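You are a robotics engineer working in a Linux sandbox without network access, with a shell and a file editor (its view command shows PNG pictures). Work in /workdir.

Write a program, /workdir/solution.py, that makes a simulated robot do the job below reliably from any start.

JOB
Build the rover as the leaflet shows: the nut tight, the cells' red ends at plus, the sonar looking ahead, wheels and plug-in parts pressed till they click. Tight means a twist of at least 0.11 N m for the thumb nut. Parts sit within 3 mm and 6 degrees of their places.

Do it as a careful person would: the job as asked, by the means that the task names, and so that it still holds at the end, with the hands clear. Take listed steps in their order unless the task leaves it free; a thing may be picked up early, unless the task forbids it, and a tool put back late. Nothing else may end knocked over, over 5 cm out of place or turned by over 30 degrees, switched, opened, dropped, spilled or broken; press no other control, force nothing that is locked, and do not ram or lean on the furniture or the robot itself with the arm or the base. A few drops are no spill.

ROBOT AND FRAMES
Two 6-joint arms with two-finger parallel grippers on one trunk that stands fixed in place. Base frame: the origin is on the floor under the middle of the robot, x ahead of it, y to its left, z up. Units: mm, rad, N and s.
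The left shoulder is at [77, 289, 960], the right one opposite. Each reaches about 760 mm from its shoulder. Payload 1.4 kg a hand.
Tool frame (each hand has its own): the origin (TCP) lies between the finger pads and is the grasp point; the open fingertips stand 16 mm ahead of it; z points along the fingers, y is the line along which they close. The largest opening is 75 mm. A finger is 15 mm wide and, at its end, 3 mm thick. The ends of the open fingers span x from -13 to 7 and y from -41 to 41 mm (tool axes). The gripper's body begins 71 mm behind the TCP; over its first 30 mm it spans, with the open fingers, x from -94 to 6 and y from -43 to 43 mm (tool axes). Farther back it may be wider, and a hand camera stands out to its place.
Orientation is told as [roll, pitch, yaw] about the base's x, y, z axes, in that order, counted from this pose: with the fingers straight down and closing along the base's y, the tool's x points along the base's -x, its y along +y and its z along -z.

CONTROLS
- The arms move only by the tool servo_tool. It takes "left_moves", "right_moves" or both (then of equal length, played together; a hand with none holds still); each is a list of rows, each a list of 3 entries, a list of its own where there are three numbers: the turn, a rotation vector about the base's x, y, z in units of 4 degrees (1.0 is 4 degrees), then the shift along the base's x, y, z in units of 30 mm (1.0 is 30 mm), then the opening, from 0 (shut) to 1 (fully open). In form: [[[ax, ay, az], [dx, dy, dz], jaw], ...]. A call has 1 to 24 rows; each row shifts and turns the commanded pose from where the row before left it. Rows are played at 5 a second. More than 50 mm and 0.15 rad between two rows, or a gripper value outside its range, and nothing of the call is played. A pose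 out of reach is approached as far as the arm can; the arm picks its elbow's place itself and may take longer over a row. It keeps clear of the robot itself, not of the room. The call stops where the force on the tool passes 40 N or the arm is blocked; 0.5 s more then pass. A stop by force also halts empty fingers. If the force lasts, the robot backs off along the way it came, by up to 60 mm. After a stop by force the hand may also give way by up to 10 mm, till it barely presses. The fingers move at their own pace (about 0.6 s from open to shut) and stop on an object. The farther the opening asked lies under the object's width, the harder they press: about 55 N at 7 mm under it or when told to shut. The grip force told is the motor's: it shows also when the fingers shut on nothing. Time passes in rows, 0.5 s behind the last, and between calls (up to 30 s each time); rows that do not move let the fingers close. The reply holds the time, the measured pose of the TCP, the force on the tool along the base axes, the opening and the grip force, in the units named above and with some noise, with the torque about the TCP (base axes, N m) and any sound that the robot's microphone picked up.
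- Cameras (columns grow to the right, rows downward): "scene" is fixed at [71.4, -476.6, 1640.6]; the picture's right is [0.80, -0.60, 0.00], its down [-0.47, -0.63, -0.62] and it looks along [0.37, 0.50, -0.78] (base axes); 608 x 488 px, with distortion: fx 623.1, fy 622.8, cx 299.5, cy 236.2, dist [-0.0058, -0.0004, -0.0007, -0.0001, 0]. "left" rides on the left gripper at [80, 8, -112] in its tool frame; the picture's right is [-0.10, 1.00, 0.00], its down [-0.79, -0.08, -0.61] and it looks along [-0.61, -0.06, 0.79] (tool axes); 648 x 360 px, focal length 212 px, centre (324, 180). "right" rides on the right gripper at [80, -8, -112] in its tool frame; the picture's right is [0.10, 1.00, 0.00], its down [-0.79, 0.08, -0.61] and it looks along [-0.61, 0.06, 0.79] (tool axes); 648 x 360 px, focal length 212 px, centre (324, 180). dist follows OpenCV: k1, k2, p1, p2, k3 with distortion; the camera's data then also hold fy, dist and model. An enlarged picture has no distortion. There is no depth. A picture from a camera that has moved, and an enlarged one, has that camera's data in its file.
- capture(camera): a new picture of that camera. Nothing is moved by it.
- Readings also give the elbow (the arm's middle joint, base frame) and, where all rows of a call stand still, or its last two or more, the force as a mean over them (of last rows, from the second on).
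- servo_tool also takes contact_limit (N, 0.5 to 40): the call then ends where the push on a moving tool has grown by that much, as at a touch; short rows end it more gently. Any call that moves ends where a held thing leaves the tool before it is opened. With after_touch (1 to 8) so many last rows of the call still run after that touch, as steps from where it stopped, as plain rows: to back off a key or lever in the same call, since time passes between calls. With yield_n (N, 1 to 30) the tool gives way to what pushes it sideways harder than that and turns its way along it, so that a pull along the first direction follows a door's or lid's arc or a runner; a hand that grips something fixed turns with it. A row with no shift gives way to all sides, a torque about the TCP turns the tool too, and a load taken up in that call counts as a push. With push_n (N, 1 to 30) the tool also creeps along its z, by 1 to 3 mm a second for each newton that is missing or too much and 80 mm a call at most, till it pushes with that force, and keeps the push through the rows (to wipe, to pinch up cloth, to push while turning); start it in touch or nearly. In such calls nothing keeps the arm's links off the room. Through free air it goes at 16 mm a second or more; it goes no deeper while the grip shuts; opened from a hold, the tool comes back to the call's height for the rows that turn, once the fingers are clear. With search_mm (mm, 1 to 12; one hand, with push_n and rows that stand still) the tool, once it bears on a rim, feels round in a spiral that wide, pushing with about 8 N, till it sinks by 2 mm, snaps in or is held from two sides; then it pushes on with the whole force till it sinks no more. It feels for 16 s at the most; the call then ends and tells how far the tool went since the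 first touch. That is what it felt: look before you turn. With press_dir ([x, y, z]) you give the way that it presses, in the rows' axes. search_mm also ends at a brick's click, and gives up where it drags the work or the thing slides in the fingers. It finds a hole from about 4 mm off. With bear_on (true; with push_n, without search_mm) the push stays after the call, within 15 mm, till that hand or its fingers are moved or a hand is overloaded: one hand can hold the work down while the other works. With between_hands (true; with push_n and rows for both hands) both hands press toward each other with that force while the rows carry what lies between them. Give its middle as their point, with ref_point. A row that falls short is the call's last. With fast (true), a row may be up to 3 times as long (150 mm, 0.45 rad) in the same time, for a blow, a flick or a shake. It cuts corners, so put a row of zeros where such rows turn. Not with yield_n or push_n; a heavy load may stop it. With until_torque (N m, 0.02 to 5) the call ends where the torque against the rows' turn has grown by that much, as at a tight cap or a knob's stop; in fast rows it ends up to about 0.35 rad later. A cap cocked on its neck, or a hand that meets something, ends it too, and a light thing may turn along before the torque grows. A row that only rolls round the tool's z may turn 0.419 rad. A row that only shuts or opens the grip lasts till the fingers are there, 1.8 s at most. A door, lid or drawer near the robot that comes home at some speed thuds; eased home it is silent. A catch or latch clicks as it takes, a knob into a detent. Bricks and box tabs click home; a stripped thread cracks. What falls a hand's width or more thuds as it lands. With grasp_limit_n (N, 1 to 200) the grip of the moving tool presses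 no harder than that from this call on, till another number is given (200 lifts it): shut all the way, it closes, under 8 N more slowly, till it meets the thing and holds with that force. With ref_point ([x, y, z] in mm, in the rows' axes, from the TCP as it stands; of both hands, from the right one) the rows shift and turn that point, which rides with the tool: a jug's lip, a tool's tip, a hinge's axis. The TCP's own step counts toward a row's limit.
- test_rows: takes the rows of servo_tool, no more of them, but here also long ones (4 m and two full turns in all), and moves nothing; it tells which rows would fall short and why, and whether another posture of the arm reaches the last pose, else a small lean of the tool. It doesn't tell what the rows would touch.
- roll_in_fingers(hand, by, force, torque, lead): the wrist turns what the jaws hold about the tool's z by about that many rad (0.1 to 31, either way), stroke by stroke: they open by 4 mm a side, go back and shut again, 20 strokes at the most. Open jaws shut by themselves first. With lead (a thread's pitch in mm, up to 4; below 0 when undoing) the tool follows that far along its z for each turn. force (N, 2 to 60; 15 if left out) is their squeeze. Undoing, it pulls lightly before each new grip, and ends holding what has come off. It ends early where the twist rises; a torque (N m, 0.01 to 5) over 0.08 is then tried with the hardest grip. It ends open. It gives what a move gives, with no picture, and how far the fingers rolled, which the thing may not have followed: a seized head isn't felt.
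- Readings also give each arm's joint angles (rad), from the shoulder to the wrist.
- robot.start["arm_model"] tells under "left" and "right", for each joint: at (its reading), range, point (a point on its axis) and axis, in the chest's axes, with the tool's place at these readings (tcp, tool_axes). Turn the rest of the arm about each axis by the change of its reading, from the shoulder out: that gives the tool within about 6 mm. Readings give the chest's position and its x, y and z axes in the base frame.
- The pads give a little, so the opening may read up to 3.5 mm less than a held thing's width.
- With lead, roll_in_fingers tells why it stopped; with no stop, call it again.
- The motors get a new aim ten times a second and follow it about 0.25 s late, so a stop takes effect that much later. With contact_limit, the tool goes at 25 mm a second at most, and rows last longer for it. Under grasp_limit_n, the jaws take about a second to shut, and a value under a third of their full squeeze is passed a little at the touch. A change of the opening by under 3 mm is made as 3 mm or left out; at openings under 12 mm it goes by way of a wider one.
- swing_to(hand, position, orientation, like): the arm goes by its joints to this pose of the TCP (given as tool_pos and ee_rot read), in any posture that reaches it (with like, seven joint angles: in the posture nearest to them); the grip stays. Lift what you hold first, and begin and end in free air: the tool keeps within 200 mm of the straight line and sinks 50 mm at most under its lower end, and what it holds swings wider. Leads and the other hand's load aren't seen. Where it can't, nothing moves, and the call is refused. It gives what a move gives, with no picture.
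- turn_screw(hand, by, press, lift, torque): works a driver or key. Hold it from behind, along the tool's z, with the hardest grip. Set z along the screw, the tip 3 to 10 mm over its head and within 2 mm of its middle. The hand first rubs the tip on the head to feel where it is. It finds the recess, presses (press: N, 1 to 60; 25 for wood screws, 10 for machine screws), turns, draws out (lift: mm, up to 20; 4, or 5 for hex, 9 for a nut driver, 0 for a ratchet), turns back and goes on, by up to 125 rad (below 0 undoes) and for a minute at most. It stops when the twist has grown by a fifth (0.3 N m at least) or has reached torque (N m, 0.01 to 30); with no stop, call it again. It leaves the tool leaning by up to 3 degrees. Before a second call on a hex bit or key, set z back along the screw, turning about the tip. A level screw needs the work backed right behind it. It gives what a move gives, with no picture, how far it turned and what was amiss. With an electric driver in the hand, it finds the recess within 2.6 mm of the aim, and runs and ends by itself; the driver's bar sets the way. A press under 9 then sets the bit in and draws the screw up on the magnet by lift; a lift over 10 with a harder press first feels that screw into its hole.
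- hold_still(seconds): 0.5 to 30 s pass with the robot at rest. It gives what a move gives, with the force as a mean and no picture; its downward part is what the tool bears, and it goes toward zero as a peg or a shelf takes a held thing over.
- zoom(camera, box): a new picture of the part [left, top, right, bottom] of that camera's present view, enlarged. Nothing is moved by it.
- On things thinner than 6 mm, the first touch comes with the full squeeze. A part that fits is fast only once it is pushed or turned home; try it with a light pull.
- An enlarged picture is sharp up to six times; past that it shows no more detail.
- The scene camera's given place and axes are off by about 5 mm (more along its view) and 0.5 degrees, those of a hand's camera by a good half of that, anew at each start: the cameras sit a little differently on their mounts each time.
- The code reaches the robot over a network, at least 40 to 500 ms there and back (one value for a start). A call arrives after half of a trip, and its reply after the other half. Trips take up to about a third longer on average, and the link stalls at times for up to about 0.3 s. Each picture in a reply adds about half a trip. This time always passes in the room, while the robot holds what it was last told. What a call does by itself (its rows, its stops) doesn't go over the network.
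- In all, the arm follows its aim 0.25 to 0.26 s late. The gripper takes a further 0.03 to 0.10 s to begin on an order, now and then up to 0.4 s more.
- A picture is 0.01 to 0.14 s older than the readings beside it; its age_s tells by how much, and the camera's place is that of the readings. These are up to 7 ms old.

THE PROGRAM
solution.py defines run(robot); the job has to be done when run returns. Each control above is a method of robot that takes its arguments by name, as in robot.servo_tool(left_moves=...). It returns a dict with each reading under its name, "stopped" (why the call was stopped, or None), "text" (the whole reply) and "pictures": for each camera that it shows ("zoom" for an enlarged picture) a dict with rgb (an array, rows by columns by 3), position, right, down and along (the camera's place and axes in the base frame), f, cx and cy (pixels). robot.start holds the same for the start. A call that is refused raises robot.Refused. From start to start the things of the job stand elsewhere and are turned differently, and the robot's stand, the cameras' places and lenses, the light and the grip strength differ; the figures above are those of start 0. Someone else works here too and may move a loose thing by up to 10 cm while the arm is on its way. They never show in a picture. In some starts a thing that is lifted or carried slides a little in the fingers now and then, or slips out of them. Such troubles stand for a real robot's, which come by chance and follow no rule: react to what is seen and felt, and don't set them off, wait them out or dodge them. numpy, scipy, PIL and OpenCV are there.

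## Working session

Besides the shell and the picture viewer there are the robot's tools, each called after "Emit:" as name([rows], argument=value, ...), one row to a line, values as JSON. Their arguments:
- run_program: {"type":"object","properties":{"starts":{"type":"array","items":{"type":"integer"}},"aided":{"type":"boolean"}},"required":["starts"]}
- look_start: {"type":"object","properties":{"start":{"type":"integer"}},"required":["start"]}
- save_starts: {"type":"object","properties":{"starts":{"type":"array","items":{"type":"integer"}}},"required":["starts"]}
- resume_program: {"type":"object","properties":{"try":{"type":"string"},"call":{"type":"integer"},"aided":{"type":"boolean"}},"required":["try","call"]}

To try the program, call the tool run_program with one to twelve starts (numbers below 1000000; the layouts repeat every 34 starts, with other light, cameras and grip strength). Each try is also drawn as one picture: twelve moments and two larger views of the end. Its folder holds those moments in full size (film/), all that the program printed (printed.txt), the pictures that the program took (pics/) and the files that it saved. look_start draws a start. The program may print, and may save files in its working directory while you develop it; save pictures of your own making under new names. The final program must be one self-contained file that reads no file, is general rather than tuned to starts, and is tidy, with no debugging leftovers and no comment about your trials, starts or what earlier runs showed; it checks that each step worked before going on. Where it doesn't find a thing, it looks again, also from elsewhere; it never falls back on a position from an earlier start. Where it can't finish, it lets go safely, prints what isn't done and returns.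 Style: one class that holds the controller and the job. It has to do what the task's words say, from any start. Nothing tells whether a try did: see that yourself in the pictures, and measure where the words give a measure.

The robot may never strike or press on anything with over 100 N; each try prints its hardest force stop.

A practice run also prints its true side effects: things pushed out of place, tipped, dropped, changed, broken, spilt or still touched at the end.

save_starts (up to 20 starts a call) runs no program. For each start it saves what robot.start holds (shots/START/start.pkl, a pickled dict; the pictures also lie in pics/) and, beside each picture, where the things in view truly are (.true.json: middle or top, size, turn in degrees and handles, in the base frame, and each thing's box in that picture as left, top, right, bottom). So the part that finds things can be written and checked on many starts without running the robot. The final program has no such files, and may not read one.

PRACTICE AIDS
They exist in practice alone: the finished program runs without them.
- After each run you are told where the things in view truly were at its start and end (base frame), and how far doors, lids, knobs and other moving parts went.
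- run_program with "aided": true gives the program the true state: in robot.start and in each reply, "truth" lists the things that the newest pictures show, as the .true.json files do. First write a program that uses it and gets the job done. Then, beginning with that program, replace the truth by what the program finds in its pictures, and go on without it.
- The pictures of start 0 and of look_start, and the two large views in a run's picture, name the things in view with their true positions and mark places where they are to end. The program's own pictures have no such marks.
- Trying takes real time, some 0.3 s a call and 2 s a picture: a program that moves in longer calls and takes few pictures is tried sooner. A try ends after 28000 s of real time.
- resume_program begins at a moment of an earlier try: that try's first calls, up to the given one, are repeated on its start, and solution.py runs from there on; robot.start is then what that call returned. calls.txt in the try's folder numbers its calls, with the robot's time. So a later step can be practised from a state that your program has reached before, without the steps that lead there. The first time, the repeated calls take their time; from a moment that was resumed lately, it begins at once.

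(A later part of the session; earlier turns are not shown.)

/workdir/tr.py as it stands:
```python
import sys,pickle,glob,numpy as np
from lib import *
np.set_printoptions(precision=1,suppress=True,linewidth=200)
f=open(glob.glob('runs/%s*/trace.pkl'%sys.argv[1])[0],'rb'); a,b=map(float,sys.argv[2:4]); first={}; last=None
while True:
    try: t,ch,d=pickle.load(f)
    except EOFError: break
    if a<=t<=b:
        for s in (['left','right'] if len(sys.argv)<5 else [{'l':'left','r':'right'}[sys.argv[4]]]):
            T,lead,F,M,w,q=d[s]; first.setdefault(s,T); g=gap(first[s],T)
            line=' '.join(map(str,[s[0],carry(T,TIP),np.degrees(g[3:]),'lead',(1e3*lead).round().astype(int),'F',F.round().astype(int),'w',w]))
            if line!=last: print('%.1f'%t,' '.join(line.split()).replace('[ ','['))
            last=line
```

```bash
cd /workdir && cat src/i_handle.py
```

```text
    # ------------------------------------------------------------ taking and putting

    def see_part(self, pic, part, mm, degrees):
        """Look for a part that lies within so many mm and degrees of where it was last seen, or failing that nearby."""
        flat, others = part.floor is not None, self.scenery(pic, part)

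        def sought(floor, mm, degrees):
            guess = laid_flat(part.kind, part.pose, self.table() + floor) if flat else part.pose
            seen = self.match(pic, part.kind.shape, guess, others, (mm, mm, 0.8 if flat else 3),
                              (0.5, 0.5, degrees) if flat else degrees, seek=2.5 * mm,
                              turns=10 * np.arange(-(degrees // 8), degrees // 8 + 1))
            seen.floor = floor
            return seen

        seen = sought(part.floor, mm, degrees)
        by_board = flat and grown(self.board.astype(np.uint8), 30)[cells_of(part.pose[:3, 3])]
        for floor in dict.fromkeys([part.floor] + [0.0, BOARD] * bool(by_board)):
            if seen.score < 0.7 and (moved := sought(floor, 12, 24)).score > max(seen.score + 0.12, part.kind.likeness):
                seen = moved
        self.tell("part", part, pic, seen, part.pose)
        if seen.score > 0.75 * part.kind.likeness:
            part.pose, part.floor = seen.pose, seen.floor
        return seen.score > 0.75 * part.kind.likeness

    def see_load(self, pic):
        """Find how the part sits between the fingers: as it was taken, unless a slide fits clearly better.

        The picture tells little of a shift along the line of sight, so a slide is taken to be mostly downward.
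        Edges behind the part can feign a slide; its skin then still looks as it did. It has none before it is lifted.
        """
        part, across = pic.arm.load, pic.tool[:3, 1]
        pose = pic.tool @ part.taken

        def sought(way, mm, degrees):
            side = unit(np.cross(across, way))
            return self.match(pic, part.kind.shape, pose, self.scenery(pic, part), mm, (1, degrees, 1),
                              np.c_[side, across, np.cross(side, across)], seek=2 * max(mm))

        seen = sought(pose[:3, 3] - pic.pose[:3, 3], (0.8, 0.4, 0.25), 2)
        leeway = ((1.3, 0.4, 4), 10) if part.skin else ((1.3, 0.4, 0.3), 3)
        if seen.mark < 0.8 and (slid := sought(Z, *leeway)).mark > max(seen.mark + 0.12, part.kind.likeness):
            self.tell("slid", round(slid.score, 2), np.round(gap(pose, slid.pose) * (1, 1, 1, 57, 57, 57), 1), part.skin and (round(agreement(pic, pose, *part.skin), 2), round(agreement(pic, slid.pose, *part.skin), 2)))
            if not part.skin or agreement(pic, pose, *part.skin) < agreement(pic, slid.pose, *part.skin):
                seen, part.taken = slid, inverse(pic.tool) @ slid.pose
        self.tell("load", part, pic, seen)
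        part.held = inverse(pic.tool) @ seen.pose if seen.score > 0.8 * part.kind.likeness else part.taken

    def eye_load(self, arm):
        self.check_load(arm)
        part = arm.load
        pic = self.photo(arm, carry(self.tool(arm), part.held[:3, 3]), 50 + part.kind.size.max())
        self.see_load(pic)
        local = inverse(pic.pose) @ pic.tool @ part.held
        rays = unit(carry(local, self.random.uniform(-0.42, 0.42, (1500, 3)) * part.kind.size))
        depth, hidden = (cast([thing], np.zeros(3), rays)[0]
                         for thing in ((part.kind.shape, local), self.scenery(pic)[0]))
        points = (rays.T * depth).T[depth < hidden]
        part.taken = part.held
        part.skin = carry(inverse(local), points), colours_at(pic.rgb, pixels(pic, points[None]))

    def take(self, part, move):
        arm, hold, kind = move.arm, move.hold, part.kind
        part.pose, arm.opening = frame(part.pose[:3, 3], move.start[:3, :3]), min(FULL_OPENING, hold.width + 12)

        def above(mm):
            return shifted(part.pose @ hold.pose, mm * Z)

        self.travel(arm, solve(arm, above(30))[0], 3)
        if not self.see_part(self.photo(arm, part.pose[:3, 3], 90), part, 4, 8):
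            self.lose(part, "is not where it was")
        if np.greater(apart(part.pose, move.start), (14, 15)).any():
            raise Setback(f"the {kind.name} has been moved")
        self.settle(arm, above(kind.depth + 4 + (kind.shape.corners @ upward(part.pose)).max()), 2.5, 6)
        self.settle(arm, above(0))
        if self.see_part(self.photo(arm, part.pose[:3, 3], 70), part, 1.5, 2):
            self.settle(arm, above(0))
        held = inverse(self.tool(arm)) @ part.pose
        across = held[:3, :3] @ hold.pose[:3, 1]
        part.taken = part.held = nudged(held, np.r_[-held[1, 3] * Y, np.cross(across, Y)])
        self.grip(arm, 0, grasp_limit_n=200)
        self.tell("grip", part, hold.width, self.width(arm), gap(inverse(hold.pose), part.held))
        if not -2.4 - min(2, self.tries) < self.width(arm) - hold.width < 1.5:
            self.let_go(arm, hold.width + 12)
            self.lose(part, "was missed by the fingers")
        arm.load, part.width, part.skin = part, self.width(arm), None
        self.eye_load(arm)
        self.lift(arm, 40, 2)
        self.eye_load(arm)

    def let_go(self, arm, opening):
        self.grip(arm, opening)
        arm.load = None
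        self.lift(arm, 45)

    def lose(self, part, how):
        self.parts.remove(part)
        self.lost_at = self.pose_of(part)[:3, 3]
        if part.kind is WHEEL:
            self.lost_wheel = self.pose_of(part)
        raise Setback(f"the {part.kind.name} {how}")

    def check_load(self, arm):
        if self.width(arm) < arm.load.width - 4:
            part, arm.load = arm.load, None
            part.pose = self.tool(arm) @ part.held
            self.lose(part, "slipped out of the fingers")

    def put_down(self, part, move):
        arm = move.arm
        self.travel(arm, solve(arm, shifted(move.goal @ inverse(part.held), 25 * Z))[0], 3)
        self.eye_load(arm)
        goal = move.goal @ inverse(part.held)
        self.settle(arm, shifted(goal, 4 * Z), 3, 3)
        self.glide(arm, shifted(goal, -3 * Z), 2)
        self.push(arm, move.goal[:3, 3], [-Z, -2 * Z])
        self.relax(arm)
        part.pose, part.floor = move.goal, 0.0
        self.let_go(arm, part.width + 11)
        if not self.see_part(self.photo(arm, part.pose[:3, 3], 80), part, 3, 8):
            self.lose(part, "is not where it was put")

    def set_aside(self, arm):
        """Put a load down on the table much as it is held; from a little higher if the fingers reach under it."""
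        part = arm.load
        obstacles, pose = self.obstacles(part), self.tool(arm) @ part.held
        poses, spot_costs = resting_poses(part.kind, upward(pose), self.free_spots(part, obstacles))
        for mm in (0, 3, 6, 10):
            goals = frame(mm * Z) @ poses.reshape(-1, 4, 4)
            costs = spot_costs.ravel() + self.costs(arm, goals @ inverse(part.held), part.width + 8, obstacles)
            if np.isfinite(costs.min()):
                return self.put_down(part, SimpleNamespace(arm=arm, goal=goals[costs.argmin()]))
        raise Setback(f"there is no room to put the {part.kind.name} down")

    def draw_near(self, part):
        """Slide a part that cannot be taken where it lies to a handier place, under the tips of the shut fingers."""
        height = (part.kind.shape.corners @ upward(part.pose)).max() * Z
        arm, tool = self.fingertips_on(part, part.pose[:3, 3] + height, 8)
        self.travel(arm, solve(arm, shifted(tool, 25 * Z))[0], 3)
        if not self.see_part(self.photo(arm, part.pose[:3, 3], 90), part, 4, 8):
            self.lose(part, "is not where it was")
        top = part.pose[:3, 3] + height
        tool = shifted(tool, top - carry(tool, TIP))
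        way = self.plan_slide(arm, part, tool)
        self.tell("slide", part.kind.name, arm.side, top.round(), way.round(), tool[:3, 2])
        self.settle(arm, shifted(tool, 4 * Z), 2, 2)
        self.sweep(arm, SHOULDER, 7, -Z)
        commands = np.array(self.commands(arm, self.straight(arm, shifted(self.tool(arm), way), 5)))
        self.send([(arm, commands + self.pushing(arm, self.joints(arm), top, -4 * Z))], 2)
        self.relax(arm)
        self.lift(arm, 30, 2)
        part.pose = shifted(part.pose, way)
        self.lose(part, "could not be taken where it lay, and has been slid")

    def sight_load(self, arm, seat):
        """By how much the load misses a pose in the chassis's frame."""
        self.check_load(arm)
        self.see_load(self.sight_chassis(arm, carry(self.chassis, seat[:3, 3]), span=110))
        miss = gap(seat, inverse(self.chassis) @ self.tool(arm) @ arm.load.held)
        self.tell("miss", arm.load, miss)
        return miss

    def line_up(self, arm, pose, ways, mm, along, **options):
        """Hold the load at a pose in the chassis's frame, by sight."""
        def measure():
            return np.kron(np.eye(2), self.chassis[:3, :3]) @ self.sight_load(arm, pose)

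        return self.trim(arm, measure, arm.load.held[:3, 3], ways, mm, along, **options)

    def approach(self, arm, pose, ways, mm, along):
        self.glide(arm, shifted(self.chassis @ pose @ inverse(arm.load.held), 3 * Z), 6, 1)
        return self.line_up(arm, pose, ways, mm, along)

    def lower_in(self, arm, mouth):
        """Line the load up over the mouth of its seat, let it down by the shoulder alone, and wiggle it in."""
        point = carry(self.chassis, mouth[:3, 3])
        down = self.arc(arm, SHOULDER, point, -Z)
        if self.approach(arm, shifted(mouth, -4 * down @ self.chassis[:3, :3]), [down], 0.6, 2.2):
            self.sweep(arm, SHOULDER, 9, -Z)
            circle = [2 * turn(Z, degrees)[0] - 3 * Z for degrees in range(0, 600, 60)]
            self.push(arm, point, [-1.5 * Z, -3 * Z, *circle, -4 * Z])

    def stand_wheel(self, arm):
        """Let the wheel stand free on the table, which is at its shaft's level, and take it again just as it stands."""
        wheel, level = arm.load, WHEEL.seats[0][2, 3]
        self.grip(arm, wheel.width + 5)
        self.grip(arm, 0)
        self.check_load(arm)
        pic = self.sight_chassis(arm, carry(self.tool(arm), wheel.held[:3, 3]), span=110)
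        guess = pic.tool @ wheel.held
        guess[2, 3] = self.chassis[2, 3] + level
        seen = self.match(pic, WHEEL.shape, guess, self.scenery(pic, wheel), (2, 2, 0.2), 2, seek=6)
        self.tell("stood", round(seen.score, 2), np.round(gap(pic.tool @ wheel.held, seen.pose) * (1, 1, 1, 57, 57, 57), 1))
        if seen.score > WHEEL.likeness:
            wheel.taken = wheel.held = inverse(pic.tool) @ seen.pose

    def slide_on(self, arm, seat):
        """Stand a wheel on the table before its shaft, line it up by the wrist, and sweep it on by the first joint."""
        inward, axes = way_in(WHEEL, seat), self.chassis[:3, :3]
        mouth, side = shifted(seat, -WHEEL.travel * inward), np.cross(Z, inward)
        point = carry(self.chassis, mouth[:3, 3])
        down, across = self.arc(arm, SHOULDER, point, -Z), self.arc(arm, HEADING, point, axes @ inward)
        start, headway = shifted(mouth, 0.7 * inward + 0.1 * Z - 10 * across @ axes), across @ axes @ inward
        self.sight_load(arm, mouth)
        for aims in ((0, 0, 0.8, -0.8), (0, 0.6, -0.6, 1.3, -1.3)):
            self.approach(arm, shifted(start, -4 * down @ axes), [down, across], 1.2, 2.5)
            self.sweep(arm, SHOULDER, self.sight_load(arm, mouth)[2] + 3, -Z)
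            self.stand_wheel(arm)
            for aim in aims:
                self.line_up(arm, shifted(start, aim * side), [across], 0.3, 7, tries=6, wrist_only=True)
                miss = self.sight_load(arm, mouth)[:3]
                for _ in range(3):
                    if miss @ inward < -0.5:
                        self.sweep(arm, HEADING, 4 - miss @ inward / headway, across)
                    else:
                        wiggle = [1.5 * inward + np.cos(a) * side + (np.sin(a) - 0.4) * Z for a in range(10)]
                        self.push(arm, point, np.array([*wiggle, inward - 0.3 * Z]) @ axes.T)
                    miss = self.sight_load(arm, mouth)[:3]
                    if miss @ inward > 1.4:
                        self.glide(arm, shifted(self.tool(arm), (12.5 - miss @ inward) * axes @ inward), 2)
                        miss = self.sight_load(arm, mouth)[:3]
                    if miss @ inward > 1.4 or (miss @ inward > -1 and abs(miss @ side) > 1.8):
                        break
                self.tell("force", self.force(arm), self.chassis[:2, 3])
                if miss @ inward > WHEEL.bite and np.linalg.norm(np.cross(miss, inward)) < 2.5:
                    return
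                self.relax(arm)
                self.sweep(arm, HEADING, 9 + max(0, miss @ inward) / headway, -across)
        raise Setback("the wheel does not go on")

    def enter(self, arm, seat):
        """Bring the load into the mouth of its seat. Where it lands beside that, draw back and aim anew.

        Later aims differ mostly along the line of sight, in which the part's place in the fingers is least sure.
        """
        kind, drift, level = arm.load.kind, np.zeros(3), X + Y
        mouth = shifted(seat, kind.travel * Z)
        self.sight_load(arm, mouth)
        sight = unit((mouth[:3, 3] - (inverse(self.chassis) @ self.tool(arm) @ self.mount(arm))[:3, 3]) * level)
        for mm in (0, 0, 0.9, -0.9, 1.6, -1.6, 0.5, -0.5):
            self.lower_in(arm, shifted(mouth, mm * sight + drift))
            miss = self.sight_load(arm, mouth)[:3]
            self.tell("force", self.force(arm), self.chassis[:2, 3])
            if self.clicked() or (-miss[2] > kind.bite and np.linalg.norm(miss[:2]) < 2.5):
                return
            drift = (0.5 * drift - 0.3 * np.clip(miss - mm * sight, -2, 2) + self.random.normal(0, 0.25, 3)) * level
            self.relax(arm)
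            self.glide(arm, shifted(self.tool(arm), 8 * Z), 4, 0)
        raise Setback(f"the {kind.name} does not go in")

    def push(self, arm, point, forces):
        """Add forces to the push at a point, one for each row."""
        self.send([(arm, self.command(arm) + self.pushing(arm, self.joints(arm), point, np.array(forces)))], 1)

    def bear(self, pushes, start, peak):
        """Raise the force of each push from start to a peak, and ease it off to one that can be kept up; gives that.

        At the peak the hands sway, so that a part which is jammed against a wall of its seat comes free.
        """
        end = min(peak, *(push.lasting for push in pushes))
        rise = np.linspace(start, peak, int(abs(peak - start) / 4) + 2)[1:]
        fall = np.linspace(peak, end, 4)[1:] if end < peak else []
        forces, sways = np.r_[rise, [peak] * len(SWAYS), fall], np.pad(SWAYS, ((len(rise), len(fall)), (0, 0)))
        leads = [np.clip(forces[:, None] * (push.per_newton + sways @ push.sway), -LEADS, LEADS) for push in pushes]
        self.send([(push.arm, push.base + lead) for push, lead in zip(pushes, leads)])
        self.tell("bear", peak, end, [round(np.linalg.norm(self.force(push.arm))) for push in pushes])
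        return end

    def bear_till(self, done, pushes, least, most):
        """Push harder step by step till it is done, within what the arms can give; gives the hardest push."""
        force, hardest, most = 4, 0, min(most, *(push.most for push in pushes))
        with contextlib.suppress(Cramped):
            for peak in (*range(least, most, 4), most, most):
                if not done():
                    force, hardest = self.bear(pushes, force, peak), peak
        return hardest

    def loaded(self, arm, point, way):
        """What it takes for a hand to push at a point, and to sway.

        Pushing down, it sways sideways and twists. Pushing along the level, it rocks as the other hand's mirror image.
        """
        angles = self.joints(arm)
        most, lasting = self.strength(arm, angles, point, way)
        rocking = np.pad(60 * np.array([np.cross(Z, way), way[1] * Z]), ((0, 1), (3, 0)))
        sways = np.eye(6)[[0, 1, 5]] if way[2] < -0.5 else rocking
        return SimpleNamespace(arm=arm, base=self.motors(arm), per_newton=self.pushing(arm, angles, point, way),
                               most=most, lasting=lasting, sway=sways @ jacobian(arm, angles, point) / STIFFNESS)

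    def press(self, arm, point, kind, most):
        """Push a part down at a point; one that clicks, till it does so, with no more than so many newtons."""
        self.push(arm, point, [-2 * Z, -4 * Z])
        if kind.push:
            self.bear_till(self.clicked, [self.loaded(arm, point, -Z)], kind.push // 2, most)

    def relax(self, *arms):
        """Take the push off the hands, leaving them where they are."""
        self.send([(arm, np.linspace(self.command(arm), self.motors(arm), 7)[1:]) for arm in arms], 1)

    def seat(self, part, move):
        """Put the load in its seat, and press it home unless it is one that takes both hands."""
        arm, kind = move.arm, part.kind
        seat = inverse(move.chassis) @ move.goal
        inward = way_in(kind, seat)
        above = shifted(seat, 14 * Z - (kind.travel + 5) * inward + (kind is WHEEL) * (16 * Z - 4 * inward))
        self.travel(arm, solve(arm, self.chassis @ above @ inverse(part.held))[0], 3)
        (self.slide_on if kind is WHEEL else self.enter)(arm, seat)
        home, part.seat = self.chassis @ seat, min(kind.seats, key=lambda listed: apart(listed, seat)[0])
        if kind not in (NUT, WHEEL):
            self.glide(arm, shifted(home @ inverse(part.held), -2 * Z), 3, 1)
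            self.press(arm, home[:3, 3], kind, min(34, 2 * kind.push))
        self.relax(arm)
        self.let_go(arm, part.width + 8)
        self.loosen_chassis(1, 0.5)
        part.fast = part.has_clicked = self.clicked() and kind.push > 0
        if not part.fast:
            self.inspect(part, self.sight_chassis(arm, home[:3, 3]))
            part.fast = kind in (MOTOR, CLAMP) and part.proud < 1.5

    def see_seated(self, pic, part):
        """Look for a part in its seat, and note how far it stands proud of that."""
        kind, inward = part.kind, way_in(part.kind, part.seat)
        proud = 0 if part.fast else 4 if kind in (NUT, WHEEL) else 2
        seen = self.match(pic, kind.shape, self.chassis @ shifted(part.seat, -proud * inward), self.scenery(pic, part),
                          0.7 + (proud + 1) * np.abs(inward), 2.5, self.chassis[:3, :3], seek=3 + proud)
        miss = gap(part.seat, inverse(self.chassis) @ seen.pose)
        self.tell("inspect", part, pic, seen, miss)
        part.proud, seen.shown = -miss[:3] @ inward, seen.score > 0.8 * kind.likeness
        aside = np.linalg.norm(np.cross(miss[:3], inward))
        seen.seated = seen.shown and aside < 3.5 and -4 < part.proud < kind.travel - 1.5
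        return seen

    def inspect(self, part, pic=None):
        """Make sure that a part is in its seat, looking from up to three sides."""
        for pic in (pic, None, None):
            seen = self.see_seated(pic or self.view_seat(part), part)
            if seen.seated:
                return
        if not seen.shown:
            self.lose(part, "is not in its seat")
        self.unseat(part, seen.pose, "is beside its seat")

    def view_seat(self, part, slant=0.7):
        """A picture of a part's seat from above, slanting to some side."""
        place, best = self.pose_of(part)[:3, 3], Z + slant * unit(self.random.normal(size=3) * (1, 1, 0))
        return self.sight_chassis(self.look_from(place, 170, 350, lambda ways: ways @ best), place, 5, 2)

    def unseat(self, part, pose, how):
        part.pose, part.floor, part.seat, part.fast, part.has_clicked = pose, None, None, False, False
        raise Setback(f"the {part.kind.name} {how}")

    def tell(self, *args):
        pass
```

```bash
cd /workdir && cat src/f_motion.py
```

```text
# ---------------------------------------------------------------- the controller and the job

STIFFNESS = np.array([80e3, 80e3, 80e3, 10e3, 10e3, 10e3])
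FRICTION = np.array([[-0.004, -0.025, -0.011, -0.008, -0.010, -0.007], [0.004, 0.020, 0.008, 0.008, 0.010, 0.008]])
LEADS = np.array([0.175, 0.175, 0.175, 0.48, 0.48, 0.48])
JERKS = np.array([0.003, 0.003, 0.006, 0.002, 0.0013, 0.002])
JOINT_CHOICES = np.array(list(itertools.product((0, 1), repeat=6))[1:])
HEADING, SHOULDER, WRIST = 0, 1, np.arange(6) > 2
SLACK = np.array([-0.0025, -0.0005, -0.0005, -0.0008, -0.0015, -0.0007])
SAG = np.array([0, 0.025, 0.025, 0.011, 0.009, 0])
CHASSIS_SLOTS = np.s_[60:64]
FOLDED = np.array([0.0, -0.1, 1.75, 1.25, 0.0, 0.0])
# Row by row, the sideways force (N) and the twist (N mm) that go with each newton of a downward push.
SWAYS = np.array([(size * np.cos(k), size * np.sin(k), 8 * np.sin(0.7 * k))
                  for k, size in enumerate((0, 0.07, 0.13, 0.13, 0.13, 0.13, 0.13, 0.13, 0.09, 0.05))] + [(0, 0, 0)])
FULL_OPENING = 75.0
TIGHT = 0.24


class Setback(Exception):
    """A step that did not work and may be tried again."""


class Cramped(Setback):
    """A move that was not begun, as the robot itself is in its way."""


@dataclasses.dataclass(eq=False)
class Part:
    """A part with its pose on the table, its seat on the chassis, or its pose and width between the fingers.

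    floor is how high over the table it rests, or None if it does not lie flat on a known level. It is stiff if it has
    withstood a press. Its skin is points on it, with the colours that they showed when it was taken.
    """

    kind: SimpleNamespace
    pose: np.ndarray
    floor: float = None
    seat: np.ndarray = None
    fast: bool = False
    has_clicked: bool = False
    stiff: bool = False
    proud: float = 0.0
    ends_told: bool = False
    held: np.ndarray = None
    taken: np.ndarray = None
    width: float = 0.0
    skin: tuple = None


class RoverBuilder:
    """Builds the rover with two soft arms, steering by the cameras on the hands."""

    def __init__(self, robot):
        self.robot, self.reading, self.heard = robot, dict(robot.start), ""
        self.arms = [arm_geometry(robot.start, side) for side in ("left", "right")]
        for k, (arm, side) in enumerate(zip(self.arms, ("left", "right"))):
            arm.side, arm.as_read = side, arm_geometry(robot.start, side)
            arm.joint_slots, arm.mount_slots, arm.base_slots = (np.s_[30 * k + a:30 * k + b]
                                                                for a, b in ((0, 18), (18, 24), (24, 30)))
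            arm.aim, arm.opening, arm.load, arm.trend = read_tool(robot.start, side), FULL_OPENING, None, np.zeros(6)
            arm.lens = picture(robot.start["pictures"][side])
            arm.mount, arm.table_tint = inverse(arm.aim) @ arm.lens.pose, None
            arm.home = FOLDED + (np.sign(arm.root[1]) * 0.75, 0, 0, 0, 0, 0)
        # What is learnt on the way: the errors of each arm's joints, camera and base, then where the chassis lies.
        self.adopt(np.r_[np.tile(np.r_[np.zeros(6), SLACK, SAG, np.zeros(10), -0.013, 0], 2), 500, 0, 740, 0])
        doubts = np.r_[[0.012] * 3, [0.05] * 3, [0.001] * 6, 0.6 * SAG, [3] * 3, [0.005] * 3, [5] * 3, 0.005, 0.007, 0]
        causes = np.diag(np.r_[doubts, doubts, 100, 100, 20, 1])
        # A wrist that is out of true shows less at the fingertips than its lever would have it.
        causes[[24, 54], [3, 33]] = 250 * doubts[3]
        self.doubt = causes @ causes.T
        self.chassis, self.parts, self.lost_at, self.lost_wheel = np.eye(4), [], None, np.eye(4)
        self.random = np.random.default_rng(0)
        self.ready, self.bearable, self.tries = False, -1.0, 0
        self.ground = np.where(MAP_PLACES[..., 0] > 480, 300, 100).astype(np.float32)
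        self.frames = np.zeros(MAP_SHAPE, np.float32)
        self.bare, self.wood, self.board, self.kept_clear = np.zeros((4, *MAP_SHAPE), bool)

    # ------------------------------------------------------------ where the hands are

    def adopt(self, learnt):
        self.learnt = learnt
        for arm in self.arms:
            arm.base = nudged(frame(arm.root), learnt[arm.base_slots]) @ frame(-arm.root)

    def motors(self, arm):
        return arm.zero + arm.signs * np.array(self.reading[arm.side + "_joint angles"])[JOINTS]

    def command(self, arm):
        return solve(arm.as_read, arm.aim)[0]

    def bend(self, arm, angles, trend):
        return bends(arm, angles, trend) @ self.learnt[arm.joint_slots]

    def joints(self, arm):
        """The true joint angles."""
        motors = self.motors(arm)
        return motors + self.bend(arm, motors, arm.trend)

    def tool(self, arm):
        return links(arm, self.joints(arm))[0]

    def mount(self, arm):
        return nudged(arm.mount, self.learnt[arm.mount_slots])

    def width(self, arm):
        return self.reading[arm.side + "_width"]

    def force(self, arm):
        return np.array(self.reading.get(arm.side + "_mean force", self.reading[arm.side + "_wrist_force"]))

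    def table(self):
        return self.learnt[CHASSIS_SLOTS][2]

    def feasible(self, arm, tools):
        """The true joint angles for tool poses, and the rad they keep from their ends, full stretch and the platform.

        The pose as it truly is has to be within the arm's range as well as the pose as it is read.
        """
        angles = solve(arm, tools)[0]
        both = np.array([angles - self.learnt[arm.joint_slots][:6], solve(arm.as_read, tools)[0]])
        room = np.minimum(both - arm.limits[:, 0], arm.limits[:, 1] - both).min(axis=-1)
        room = np.minimum(room, both[..., 2] - 0.25).min(axis=0)
        near = (room > -0.1) & (tools[..., 0, 3] < PLATFORM[0] + 330)
        room[near] = np.minimum(room[near], (off_platform(arm.as_read, both[:, near]).min(axis=0) - 18) / 100)
        return angles, room

    # ------------------------------------------------------------ moving

    def note(self, reply):
        self.reading = reply
        self.heard += str(reply.get("heard", ""))

    def clicked(self):
        """Whether something has snapped home in this step, and nothing has popped out since."""
        return self.heard.rfind("snap") > self.heard.rfind("pop")

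    def nears_robot(self, arm, commands):
        """Whether a series of commands closes in on the platform or the other arm."""
        other = self.partner(arm)
        theirs = np.array([self.motors(other), self.command(other)])
        gaps = np.minimum(off_platform(arm.as_read, commands), clearance(arm.as_read, commands, other.as_read, theirs))
        return gaps.min() < min(22, gaps[0] - 1)

    def moves(self, steps):
        """The rows of a call, for (arm, nudges of its commanded pose) pairs."""
        return {arm.side + "_moves": [[(s[3:] / np.radians(4)).tolist(), (s[:3] / 30).tolist(),
                                       arm.opening / FULL_OPENING] for s in nudges] for arm, nudges in steps}

    def send(self, commands, still=0, **options):
        """Play equally long lists of joint commands, given as (arm, list) pairs, and then rows that stand still."""
        rows, cramped = [], False
        for arm, angles in commands:
            allowed = np.clip(np.reshape(angles, (-1, 6)), arm.limits[:, 0] + 0.03, arm.limits[:, 1] - 0.03)
            allowed[:, 2] = np.maximum(allowed[:, 2], 0.15)
            aims = [arm.aim, *links(arm.as_read, allowed)[0]]
            rows.append([gap(a, b) for a, b in zip(aims, aims[1:])] + [np.zeros(6)] * still)
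            cramped = cramped or self.nears_robot(arm, np.vstack([self.command(arm), allowed]))
        steps = np.array(rows)
        sizes = np.maximum(np.linalg.norm(steps[..., :3], axis=-1) / 48,
                           np.linalg.norm(steps[..., 3:], axis=-1) / 0.145)
        cuts = np.maximum(1, np.ceil(sizes.max(axis=0))).astype(int)
        steps = np.repeat(steps / cuts[:, None], cuts, axis=1)
        for first in range(0, steps.shape[1], 24):
            parts = list(zip((arm for arm, _ in commands), steps[:, first:first + 24]))
            moves = self.moves(parts)
            # A row that falls short would leave the commanded pose unknown.
            if cramped and "fall short" in self.robot.test_rows(**moves)["text"]:
                self.tell("cramped")
                raise Cramped("the arm would come too near the robot itself")
            for arm, part in parts:
                arm.aim = functools.reduce(nudged, part, arm.aim)
            self.note(self.robot.servo_tool(**moves, **options))
            if self.reading["stopped"]:
                self.halted([arm for arm, _ in commands], self.reading["stopped"])

    def halted(self, arms, reason):
        """After a stop: let go of whatever is part of the rover, and get clear of it."""
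        fixed = [arm for arm in self.arms
                 if arm.opening < self.width(arm) - 3 and (not arm.load or arm.load.seat is not None)]
        for arm in fixed:
            arm.opening, arm.load = min(FULL_OPENING, self.width(arm) + 12), None
        if fixed:
            self.note(self.robot.servo_tool(**self.moves([(arm, np.zeros((4, 6))) for arm in fixed])))
        for arm in arms:
            self.free(arm)
        raise Setback(reason)

    def free(self, arm):
        """After a call that leaves the commanded pose unknown: rise into free air and command a known one."""
        for _ in range(4):
            low = read_tool(self.reading, arm.side)[2, 3]
            self.note(self.robot.servo_tool(**self.moves([(arm, [np.r_[15 * Z, 0, 0, 0]] * 4)])))
            if read_tool(self.reading, arm.side)[2, 3] > low + 30:
                break
        arm.aim = read_tool(self.reading, arm.side)
        self.swing(arm, self.motors(arm))

    def swing(self, arm, motors):
        """Command joint angles outright. Rows only add to the commanded pose, which so drifts over time."""
        aim = links(arm.as_read, motors)[0]
        orientation = Rotation.from_matrix(aim[:3, :3] @ DOWN).as_euler("xyz")
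        try:
            self.note(self.robot.swing_to(hand=arm.side, position=aim[:3, 3].tolist(), orientation=orientation.tolist(),
                                          like=list(self.reading[arm.side + "_joint angles"])))
            arm.aim = aim
        except self.robot.Refused:
            pass

    def eased(self, arm):
        """The command that holds the arm where it is, with no heavy joint about to slip."""
        motors = self.motors(arm)
        return np.clip(self.command(arm), *motors + FRICTION * (2, 0.6, 0.6, 0.8, 2, 2))

    def commands(self, arm, path):
        """Commands that take the joints along a path of true angles, leading each by what its friction needs.

        The first of them only takes up the friction, so that the joints set off together.
        """
        here, command, result = self.joints(arm), self.eased(arm), []
        for angles in path:
            moving = np.abs(angles - here) > 0.0003
            arm.trend = np.where(moving, np.sign(angles - here), arm.trend)
            for at in [angles] if result else [here, angles]:
                lead = (np.where(arm.trend > 0, FRICTION[1], FRICTION[0])
                        - self.bend(arm, at - self.learnt[arm.joint_slots][:6], arm.trend))
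                command = np.where(moving, at + lead, command)
                result.append(command)
            here = np.where(moving, angles, here)
        return result

    def straight(self, arm, goal, step):
        """True joint angles along the straight way to a tool pose, at most step mm apart."""
        start = self.tool(arm)
        way = gap(start, goal)
        n = int(max(np.linalg.norm(way[:3]) / step, np.linalg.norm(way[3:]) / 0.1)) + 1
        return solve(arm, np.array([nudged(start, way * (k + 1) / n) for k in range(n)]))[0]

    def follow(self, arm, path, still=2):
        self.send([(arm, self.commands(arm, path))], still)

    def glide(self, arm, goal, step=12, still=2):
        self.follow(arm, self.straight(arm, goal, step), still)

    def best_step(self, arm, point, miss, weights, choices):
        """The joint step against a miss at a point. The joints move in jerks, so only those that help are used."""
        effects = choices[:, None] * (weights @ jacobian(arm, self.joints(arm), point))
        normal = effects.transpose(0, 2, 1) @ effects + 80 * np.eye(6)
        steps = -np.linalg.solve(normal, (weights @ miss @ effects)[..., None])[..., 0]
        left = np.sum((weights @ miss + np.einsum("nij,nj->ni", effects, steps)) ** 2, axis=1)
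        return steps[np.argmin(left + np.sum((effects * JERKS) ** 2, axis=(1, 2)) + 80 * np.sum(steps ** 2, axis=1))]

    def trim(self, arm, measure, point, ways, mm, along, tries=9, wrist_only=False):
        """Correct a miss at a point of the tool till it is within so many mm beside some ways, and along them.

        The wrist's joints always take a run-up from the same side, so that their friction is the same each time.
        """
        weights, marks, boost = (6 if wrist_only else 32) * np.eye(6), np.full(6, np.nan), np.zeros(6)
        choices = JOINT_CHOICES[:7] if wrist_only else JOINT_CHOICES
        free = np.linalg.pinv(ways) @ ways
        weights[:3, :3] = np.eye(3) - (1 - min(0.6, mm / along)) * free
        for leeway in np.linspace(1, 2, tries):
            miss = measure() / leeway
            if np.linalg.norm(miss[:3]) > 40:
                self.halted([arm], "the arm does not follow its commands")
            sizes = np.linalg.norm([miss[:3] - free @ miss[:3], free @ miss[:3], miss[3:]], axis=1)
            if (sizes < (mm, along, 0.035)).all():
                return True
            before, miss = self.joints(arm), miss * leeway
            step = self.best_step(arm, carry(self.tool(arm), point), miss, weights, choices)
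            fine, wrist = np.abs(step).max() < 0.025, WRIST & (np.abs(step) > 0.0004)
            ends = self.commands(arm, [before + step + np.sign(step) * boost])
            rows = np.linspace(*ends, int(np.linalg.norm(miss[:3]) / 4) + 3)
            if fine:
                fresh = self.motors(arm) + step + FRICTION[1]
                marks = np.where(wrist, np.where(np.isnan(marks), fresh, marks + step), marks)
                run_up = np.c_[[1, 1, 0.3, 0.1, 0]] * (FRICTION[0] - FRICTION[1] - 0.004 - np.maximum(step, 0))
                rows = np.where(wrist, marks + run_up, ends[0] + np.c_[[0, 0, 0.4, 0.8, 1]] * (ends[1] - ends[0]))
                arm.trend = np.where(wrist, 1.0, arm.trend)
            else:
                marks[:] = np.nan
            self.send([(arm, rows)], 1)
            self.tell("trim", fine, step, self.joints(arm) - before)
            boost = (boost + 0.003) * (~WRIST & (step != 0) & ((self.joints(arm) - before) * step < 0.25 * step ** 2))
        return False

    def settle(self, arm, goal, mm=1.5, along=2.0):
        """Come down to a tool pose by the arm's own readings."""
        if apart(self.tool(arm), goal)[0] > 7:
            self.glide(arm, shifted(goal, 2 * Z), 10)
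        self.trim(arm, lambda: gap(goal @ frame(TIP), self.tool(arm) @ frame(TIP)), TIP, [Z], mm, along, 5)

    def arc(self, arm, joint, point, toward):
        """The way that a point goes when one joint alone moves it, which is the steadiest move of the arm."""
        way = unit(jacobian(arm, self.joints(arm), point)[:3, joint])
        return way * np.sign(way @ toward)

    def sweep(self, arm, joint, mm, toward):
        """Move the tool so many mm by one joint alone."""
        angles = self.joints(arm)
        motion = jacobian(arm, angles, self.tool(arm)[:3, 3])[:3, joint]
        step = mm / np.linalg.norm(motion) * np.sign(motion @ toward)
        self.follow(arm, angles + np.linspace(0, step, 4)[1:, None] * np.eye(6)[joint])

    def grip(self, arm, opening, **options):
        still = 3 if abs(opening - self.width(arm)) < 15 and not options else 6
        arm.opening = float(np.clip(opening, 0, FULL_OPENING))
        self.send([(arm, [])], still, **options)

    def joint_path(self, arm, corners):
        """Joint angles through the corners, spaced so that each is one row from the last."""
        path = []
        for a, b in zip(corners, corners[1:]):
            tools = links(arm, np.linspace(a, b, 9))[0]
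            mm, degrees = np.max([apart(p, q) for p, q in zip(tools, tools[1:])], axis=0) * 8
            path += list(np.linspace(a, b, int(max(mm / 40, degrees / 7.5)) + 2)[1:])

    def travel(self, arm, goal, still=2):
        """Go through free air to true joint angles, drawing the arm up and in as far as the things on the way need."""
        other = self.partner(arm)
        if np.abs(self.joints(other) - other.home).max() > 0.15:
            self.route(other, other.home, 0)
        self.route(arm, goal, still)

    def partner(self, arm):
        return self.arms[arm is self.arms[0]]

    def route(self, arm, goal, still):
        start, heights, other = self.joints(arm), grown(self.heights(), 14), self.partner(arm)
        points = np.vstack(hand_points(max(arm.opening, self.width(arm))))
        if arm.load:
            points = np.vstack([points, carry(arm.load.held, arm.load.kind.shape.corners[::3])])
        # The soft wrist lags in a wide turn, so that the hand strays from its path.
        stray = min(30, apart(self.tool(arm), links(arm, goal)[0])[1] / 3)

        def room(path):
            tools, joints, _ = links(arm, path)
            wrists = joints[:, 3:5] - 60 * Z
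            return np.min([headroom(heights, tools, points), (wrists[..., 2] - heights[cells_of(wrists)]).min(axis=1),
                           clearance(arm, path, other, self.joints(other)[None]) - 12,
                           off_platform(arm, path) - 12], axis=0)

        def climb(angles):
            """The postures that lead straight up to where there is room to go sideways, with a pause at the top."""
            tool = links(arm, angles)[0]
            steps, reach = self.feasible(arm, np.array([shifted(tool, mm * Z) for mm in range(0, 101, 20)]))
            steps = (steps - steps[0] + angles)[np.logical_and.accumulate(np.r_[True, reach[1:] > 0])]
            top = int(np.argmax(np.minimum(room(steps), 20 + stray)))
            return steps[[*range(top + 1), *[top] * (top > 0)]]

        def drawn(angles, share):
            return angles + share * (FOLDED - angles) * (0, 1, 1, 1, share, 0)

        up, down = climb(start), climb(goal)[::-1]
        enough, best = min(20 + stray / 2, room(np.array([up[-1], down[0]])).min() - 2), None
        for share in (0, 0.1, 0.2, 0.35, 0.5, 0.75, 1):
            path = self.joint_path(arm, [up[-1], *[drawn(up[-1], share), drawn(down[0], share)] * (share > 0), down[0]])
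            rooms = room(np.vstack([path, (np.vstack([up[-1], path[:-1]]) + path) / 2]))
            mark = min(rooms.min() - enough, np.percentile(rooms, 40) - (20 if len(path) > 4 else enough))
            if best is None or mark > best[0]:
                best = mark, path
            if mark >= 0:
                break
        self.swing(arm, self.command(arm))
        self.follow(arm, np.vstack([up[1:], best[1], down]), still)
        if still and np.abs(self.command(arm) - self.motors(arm)).max() > 0.1:
            self.halted([arm], "the arm did not get where it was sent")

    def lift(self, arm, mm, still=0):
        """Rise straight up, as far toward mm as the arm reaches; at full stretch, by the shoulder alone."""
        goals = np.array([shifted(self.tool(arm), height * Z) for height in np.linspace(mm, 0.5 * mm, 3)])
        reached = self.feasible(arm, goals)[1] > -0.02
        if reached.any():
            self.glide(arm, goals[reached.argmax()], 10, still)
        else:
            self.sweep(arm, SHOULDER, mm, Z)

    def pushing(self, arm, angles, point, force):
        """What to add to the commands for the hand to push with a force at a point."""
        return force @ jacobian(arm, angles, point)[:3] / STIFFNESS

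    def strength(self, arm, angles, points, way):
        """For postures, the hardest push at a point that can be given for a moment, and the hardest that can last.

        The robot takes itself for blocked where a joint lags too far, or where the tool still does as a call ends.
        """
        tools, joints, axes = links(arm, angles)
        per_newton = np.cross(axes, points[..., None, :] - joints) @ way / STIFFNESS
        leads = np.arange(1, 44)[:, None] * per_newton[..., None, :]
        aims = links(arm, angles[..., None, :] + leads)[0]
        brief = (np.abs(leads) < LEADS).all(axis=-1) & (self.feasible(arm, aims)[1] > 0.02)
        lags = np.linalg.norm((aims - tools[..., None, :, :])[..., :3, :], axis=-2) @ (75, 75, 75, 1)
        lasting = brief & (lags < 100)
        return np.logical_and.accumulate([brief, lasting], axis=-1).sum(axis=-1)

    def heights(self, *without):
        """A map of how high things stand."""
        heights = self.ground + np.float32(self.table())
        stamp(heights, CHASSIS, self.chassis)
        for part in self.parts:
            if part not in without and not any(arm.load is part for arm in self.arms):
                stamp(heights, part.kind.shape, self.pose_of(part))
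        return heights

    def pose_of(self, part):
        return part.pose if part.seat is None else self.chassis @ part.seat
```

```bash
cd /workdir && for r in runs/076_*; do echo $r $(grep -h ' heard ' $r/log.txt | grep -o snap | wc -l) $(grep -h ' heard ' $r/log.txt | grep -o pop | wc -l) $(grep -h ' heard ' $r/log.txt | grep -o thud | wc -l) $(grep -h ' heard ' $r/log.txt | grep -o crack | wc -l); done; grep -v ' trim ' runs/076_start122/log.txt | grep -v -E ' (load|miss|part|clue|force|grip|twist) ' | grep -v 'inspect thumb' | awk '{ t=($1=="CK")?$3:$1; if (t+0>1250 && t+0<2100) print }' | cut -c1-170 | tail -70; python3 tr.py 076_start122 2975 2995 r
```

```text
runs/076_start114 10 0 0 0
runs/076_start115 10 0 0 0
runs/076_start116 10 0 0 0
runs/076_start117 10 0 0 0
runs/076_start118 0 0 0 0
runs/076_start119 10 0 0 0
runs/076_start120 10 0 0 0
runs/076_start121 10 0 0 0
runs/076_start122 10 0 0 0
runs/076_start123 10 0 0 0
runs/076_start124 10 0 0 0
runs/076_start125 10 0 0 0
CK 702 1267 mount the wheel
1267.2 plan wheel left [383. -37.] [18. 18.] 16.0
1319.3 plan wheel right SEAT [0. 0.] 43.0
1366.7 stood 0.92 [0.1 0.4 4.9 0.4 0.  0.1]
1468.2 inspect wheel 0.95 468 [ 1.8 -0.4  0.1 -0.  -0.   0.2] loose [ 2.  -0.3  0.5] d 181
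CK 830 1468 mount the wheel
1468.2 plan wheel left [383. -37.] [18. 18.] 16.0
1515.3 plan wheel right SEAT [0. 0.] 43.0
1565.4 stood 0.96 [ 0.   0.1  1.2  0.4 -0.  -0. ]
1601.3 inspect wheel 0.96 463 [-4.9 -0.1  0.2  0.1 -0.9 -3.9] loose [-5.1 -0.1  0.8] d 181
CK 907 1601 press the wheels home
1606.4 inspect wheel 0.96 327 [-4.5 -0.  -0.  -0.  -1.2 -3.9] loose [-4.6 -0.  -0.1] d 215
1611.6 inspect wheel 0.92 211 [ 0.8 -0.3  0.3  0.   0.9 -0.1] loose [ 0.3 -0.1  3.7] d 167
1658.6 gripped [42.6, 41.9]
1663.0 heard snap
1663.0 bear 14 8 [7, 7]
1667.5 bear 18 8 [7, 7]
1672.8 halted stopped in row 18 (left hand): the arm was blocked; the commanded pose is now the measured one [array([-0.1,  1.5,  1.8]), array([-0.1, -0.4,  0.2])]
1679.9 setback stopped in row 18 (left hand): the arm was blocked; the commanded pose is now the measured one
1679.9 recover
CK 951 1694 press the wheels home
1698.8 inspect wheel 0.59 218 [-0.8 -0.  -0.1 -0.  -0.3 -0.2] loose [-0.9 -0.2 -2. ] d 212
1703.3 inspect wheel 0.83 216 [ 1.6  0.1 -0.  -0.1  0.9 -0.1] loose [ 1.6  0.1 -0.3] d 186
1746.4 gripped [42.9, 42.6]
1750.8 bear 14 9 [8, 10]
1755.3 bear 18 9 [9, 9]
1760.0 bear 22 9 [9, 9]
1765.0 bear 26 9 [9, 10]
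1770.8 heard snap
1770.8 bear 30 9 [8, 9]
1776.5 bear 32 9 [7, 9]
1782.3 bear 32 9 [9, 8]
1795.7 setback a wheel is not pressed home
1795.7 recover
CK 1002 1810 bring the chassis within reach
1809.9 station [ 420. -180.] 89.99999999999628 ['line sensor', 'tail lamp']
CK 1060 1924 press the wheels home
1928.9 inspect wheel 0.90 182 [-0.8 -0.4  0.2 -0.   0.1  0.2] loose [-1.3 -0.6  6. ] d 207
1933.8 inspect wheel 0.80 215 [-0.6 -0.3  0.6 -0.   1.9 -0.2] loose [-0.8 -0.1  7. ] d 160
1978.1 gripped [42.2, 41.9]
1982.5 bear 14 11 [10, 8]
1986.8 bear 18 11 [10, 9]
1991.3 bear 22 11 [9, 11]
1996.0 bear 26 11 [9, 11]
2001.0 bear 30 11 [9, 11]
2006.8 bear 34 11 [10, 10]
2012.9 bear 35 11 [10, 10]
2018.8 bear 35 11 [10, 11]
2026.9 bear -10 -10 [7, 7]
2029.1 pulled 2.1
2032.9 bear -14 -14 [13, 12]
2035.2 pulled 2.8
2039.2 bear -17 -17 [15, 15]
2041.4 pulled 3.2
2060.4 inspect wheel 0.83 225 [-0.3 -0.2  0.1  0.2  0.  -0.1] loose [-0.4 -0.2  0.4] d 177
2065.2 inspect wheel 0.72 218 [ 0.4 -0.2  0.2  0.   0.5  0. ] loose [ 0.4 -1.3  7.8] d 198
CK 1120 2065 mount the cell
2065.2 plan cell left [463. -43.] [18. 18.] 18.0
2978.0 r [524.9 -186.9 766.5] [-0. -0. -0.] lead [0 72 37 -2 -6 0] F [-2 -2 11] w 35.0
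2981.4 r [524. -187.3 765.1] [-0.1 0.2 -0. ] lead [0 93 47 -3 -7 0] F [-2 0 14] w 35.0
2985.5 r [524.4 -187.1 765.4] [-0.1 0.3 -0.2] lead [0 95 59 -10 -8 -4] F [-2 0 16] w 35.0
2986.9 r [525.5 -187.2 766.7] [-0.1 -0. -0.2] lead [0 99 57 -6 -6 -4] F [1 1 4] w 35.0
2988.7 r [526. -187. 768.1] [0.1 -0.1 -0.2] lead [1 101 59 -8 -9 -4] F [0 0 1] w 47.0
2990.4 r [521. -188.2 808.2] [-0.4 1.5 -0.2] lead [1 137 153 -167 -8 -4] F [0 0 -2] w 47.0
2991.4 r [519.1 -188.7 807.8] [-0.5 1.9 -0.2] lead [1 -1 0 -7 -1 0] F [1 0 -1] w 47.0
2993.6 r [520.1 -188.5 807.8] [-0.4 1.7 -0.2] lead [0 0 0 4 0 0] F [2 1 1] w 47.0
2994.7 r [520.1 -188.5 807.8] [-0.4 1.7 -0.2] lead [0 0 0 4 0 0] F [2 0 0] w 47.0
```

```bash
cd /workdir && cp -r src src_076 && cat src/a_geom.py src/b_shapes.py | grep -n "def " ; grep -n "def joined" -A8 src/*.py; grep -n "def overlap" -A8 src/*.py; grep -n "def inland" -A6 src/*.py; grep -n "morphologyEx" src/*.py; cat ed.py
```

```text
19:def unit(v):
23:def turn(axis, degrees):
27:def frame(place=(0, 0, 0), axes=np.eye(3)):
33:def inverse(pose):
37:def carry(pose, points):
41:def nudged(pose, step):
46:def gap(start, goal):
51:def shifted(pose, by):
55:def square(axes):
60:def angle(a, b):
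64:def apart(a, b):
82:def block(size, at=(0, 0, 0), bevel=0.0):
88:def lathe(profile, at=(0, 0, 0), axis=2, sides=32):
96:def plate(width, length, radius, low, high):
102:def shape(solids, spacing=0.8):
130:def cast(world, eye, rays):
src/e_arm.py:147:def joined(mask, places):
src/e_arm.py-148-    """Those patches of the map that hold one of the places."""
src/e_arm.py-149-    labels = cv2.connectedComponents(mask.astype(np.uint8))[1]
src/e_arm.py-150-    return mask & np.isin(labels, [labels[cells_of(place)] for place in places])
src/e_arm.py-151-
src/e_arm.py-152-
src/e_arm.py-153-def overlap(outlines, half):
src/e_arm.py-154-    """Which outlines reach into the rectangle with these half sides about the origin."""
src/e_arm.py-155-    return ((outlines.min(axis=-2) < half) & (outlines.max(axis=-2) > np.negative(half))).all(axis=-1)
src/e_arm.py:153:def overlap(outlines, half):
src/e_arm.py-154-    """Which outlines reach into the rectangle with these half sides about the origin."""
src/e_arm.py-155-    return ((outlines.min(axis=-2) < half) & (outlines.max(axis=-2) > np.negative(half))).all(axis=-1)
src/e_arm.py-156-
src/e_arm.py-157-
src/e_arm.py-158-def headroom(heights, poses, points):
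src/e_arm.py-159-    """How far the lowest of the points stays above the map, for each of the poses."""
src/e_arm.py-160-    placed = np.einsum("nij,pj->npi", poses[:, :3, :3], points, optimize=True) + poses[:, None, :3, 3]
src/e_arm.py-161-    return (placed[..., 2] - heights[cells_of(placed)]).min(axis=1, initial=np.inf)
src/e_arm.py:142:def inland(mask):
src/e_arm.py-143-    """How many mm each place of the map lies inside a patch."""
src/e_arm.py-144-    return cv2.distanceTransform(mask.astype(np.uint8), cv2.DIST_L2, 3) * CELL_MM
src/e_arm.py-145-
src/e_arm.py-146-
src/e_arm.py-147-def joined(mask, places):
src/e_arm.py-148-    """Those patches of the map that hold one of the places."""
src/d_wtints.py:44:    mask = cv2.morphologyEx(mask.astype(np.uint8), cv2.MORPH_OPEN, np.ones((2, 2), np.uint8))
src/d_wtints.py:45:    mask = cv2.morphologyEx(mask, cv2.MORPH_CLOSE, np.ones((n, n), np.uint8))
src/g_survey.py:187:                mask = cv2.morphologyEx(painted(pic, paint).astype(np.uint8), cv2.MORPH_OPEN, np.ones((5, 5)))
src/g_survey.py:198:        board = cv2.morphologyEx(self.wood.astype(np.uint8), cv2.MORPH_OPEN, np.ones((4, 4)))
src/g_survey.py:199:        board = cv2.morphologyEx(board, cv2.MORPH_CLOSE, np.ones((25, 25))) > 0
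def sub(f,*pairs):
    f='/workdir/src/'+f.split('/')[-1].removesuffix('.py')+'.py'; s=open(f).read()
    for a,b in zip(pairs[::2],pairs[1::2]):
        assert s.count(a)>=1,(f,a)
        s=s.replace(a,b)
    open(f,'w').write(s)
def func(f,name,new):
    """replace a function or method by new text"""
    import re
    f='/workdir/src/'+f.split('/')[-1].removesuffix('.py')+'.py'; s=open(f).read()
    m=re.search(r'^( *)(@.*\n *)?def %s\('%name,s,re.M); ind=len(m.group(1))
    e=re.compile(r'^ {0,%d}[^ \n]'%ind,re.M).search(s,s.index('\n',m.end())+1)
    end=e.start() if e else len(s); tail=s[m.start():end]; tail=tail[len(tail.rstrip('\n')):]
    open(f,'w').write(s[:m.start()]+(new.strip('\n')+tail if new.strip() else '')+s[end:])
```

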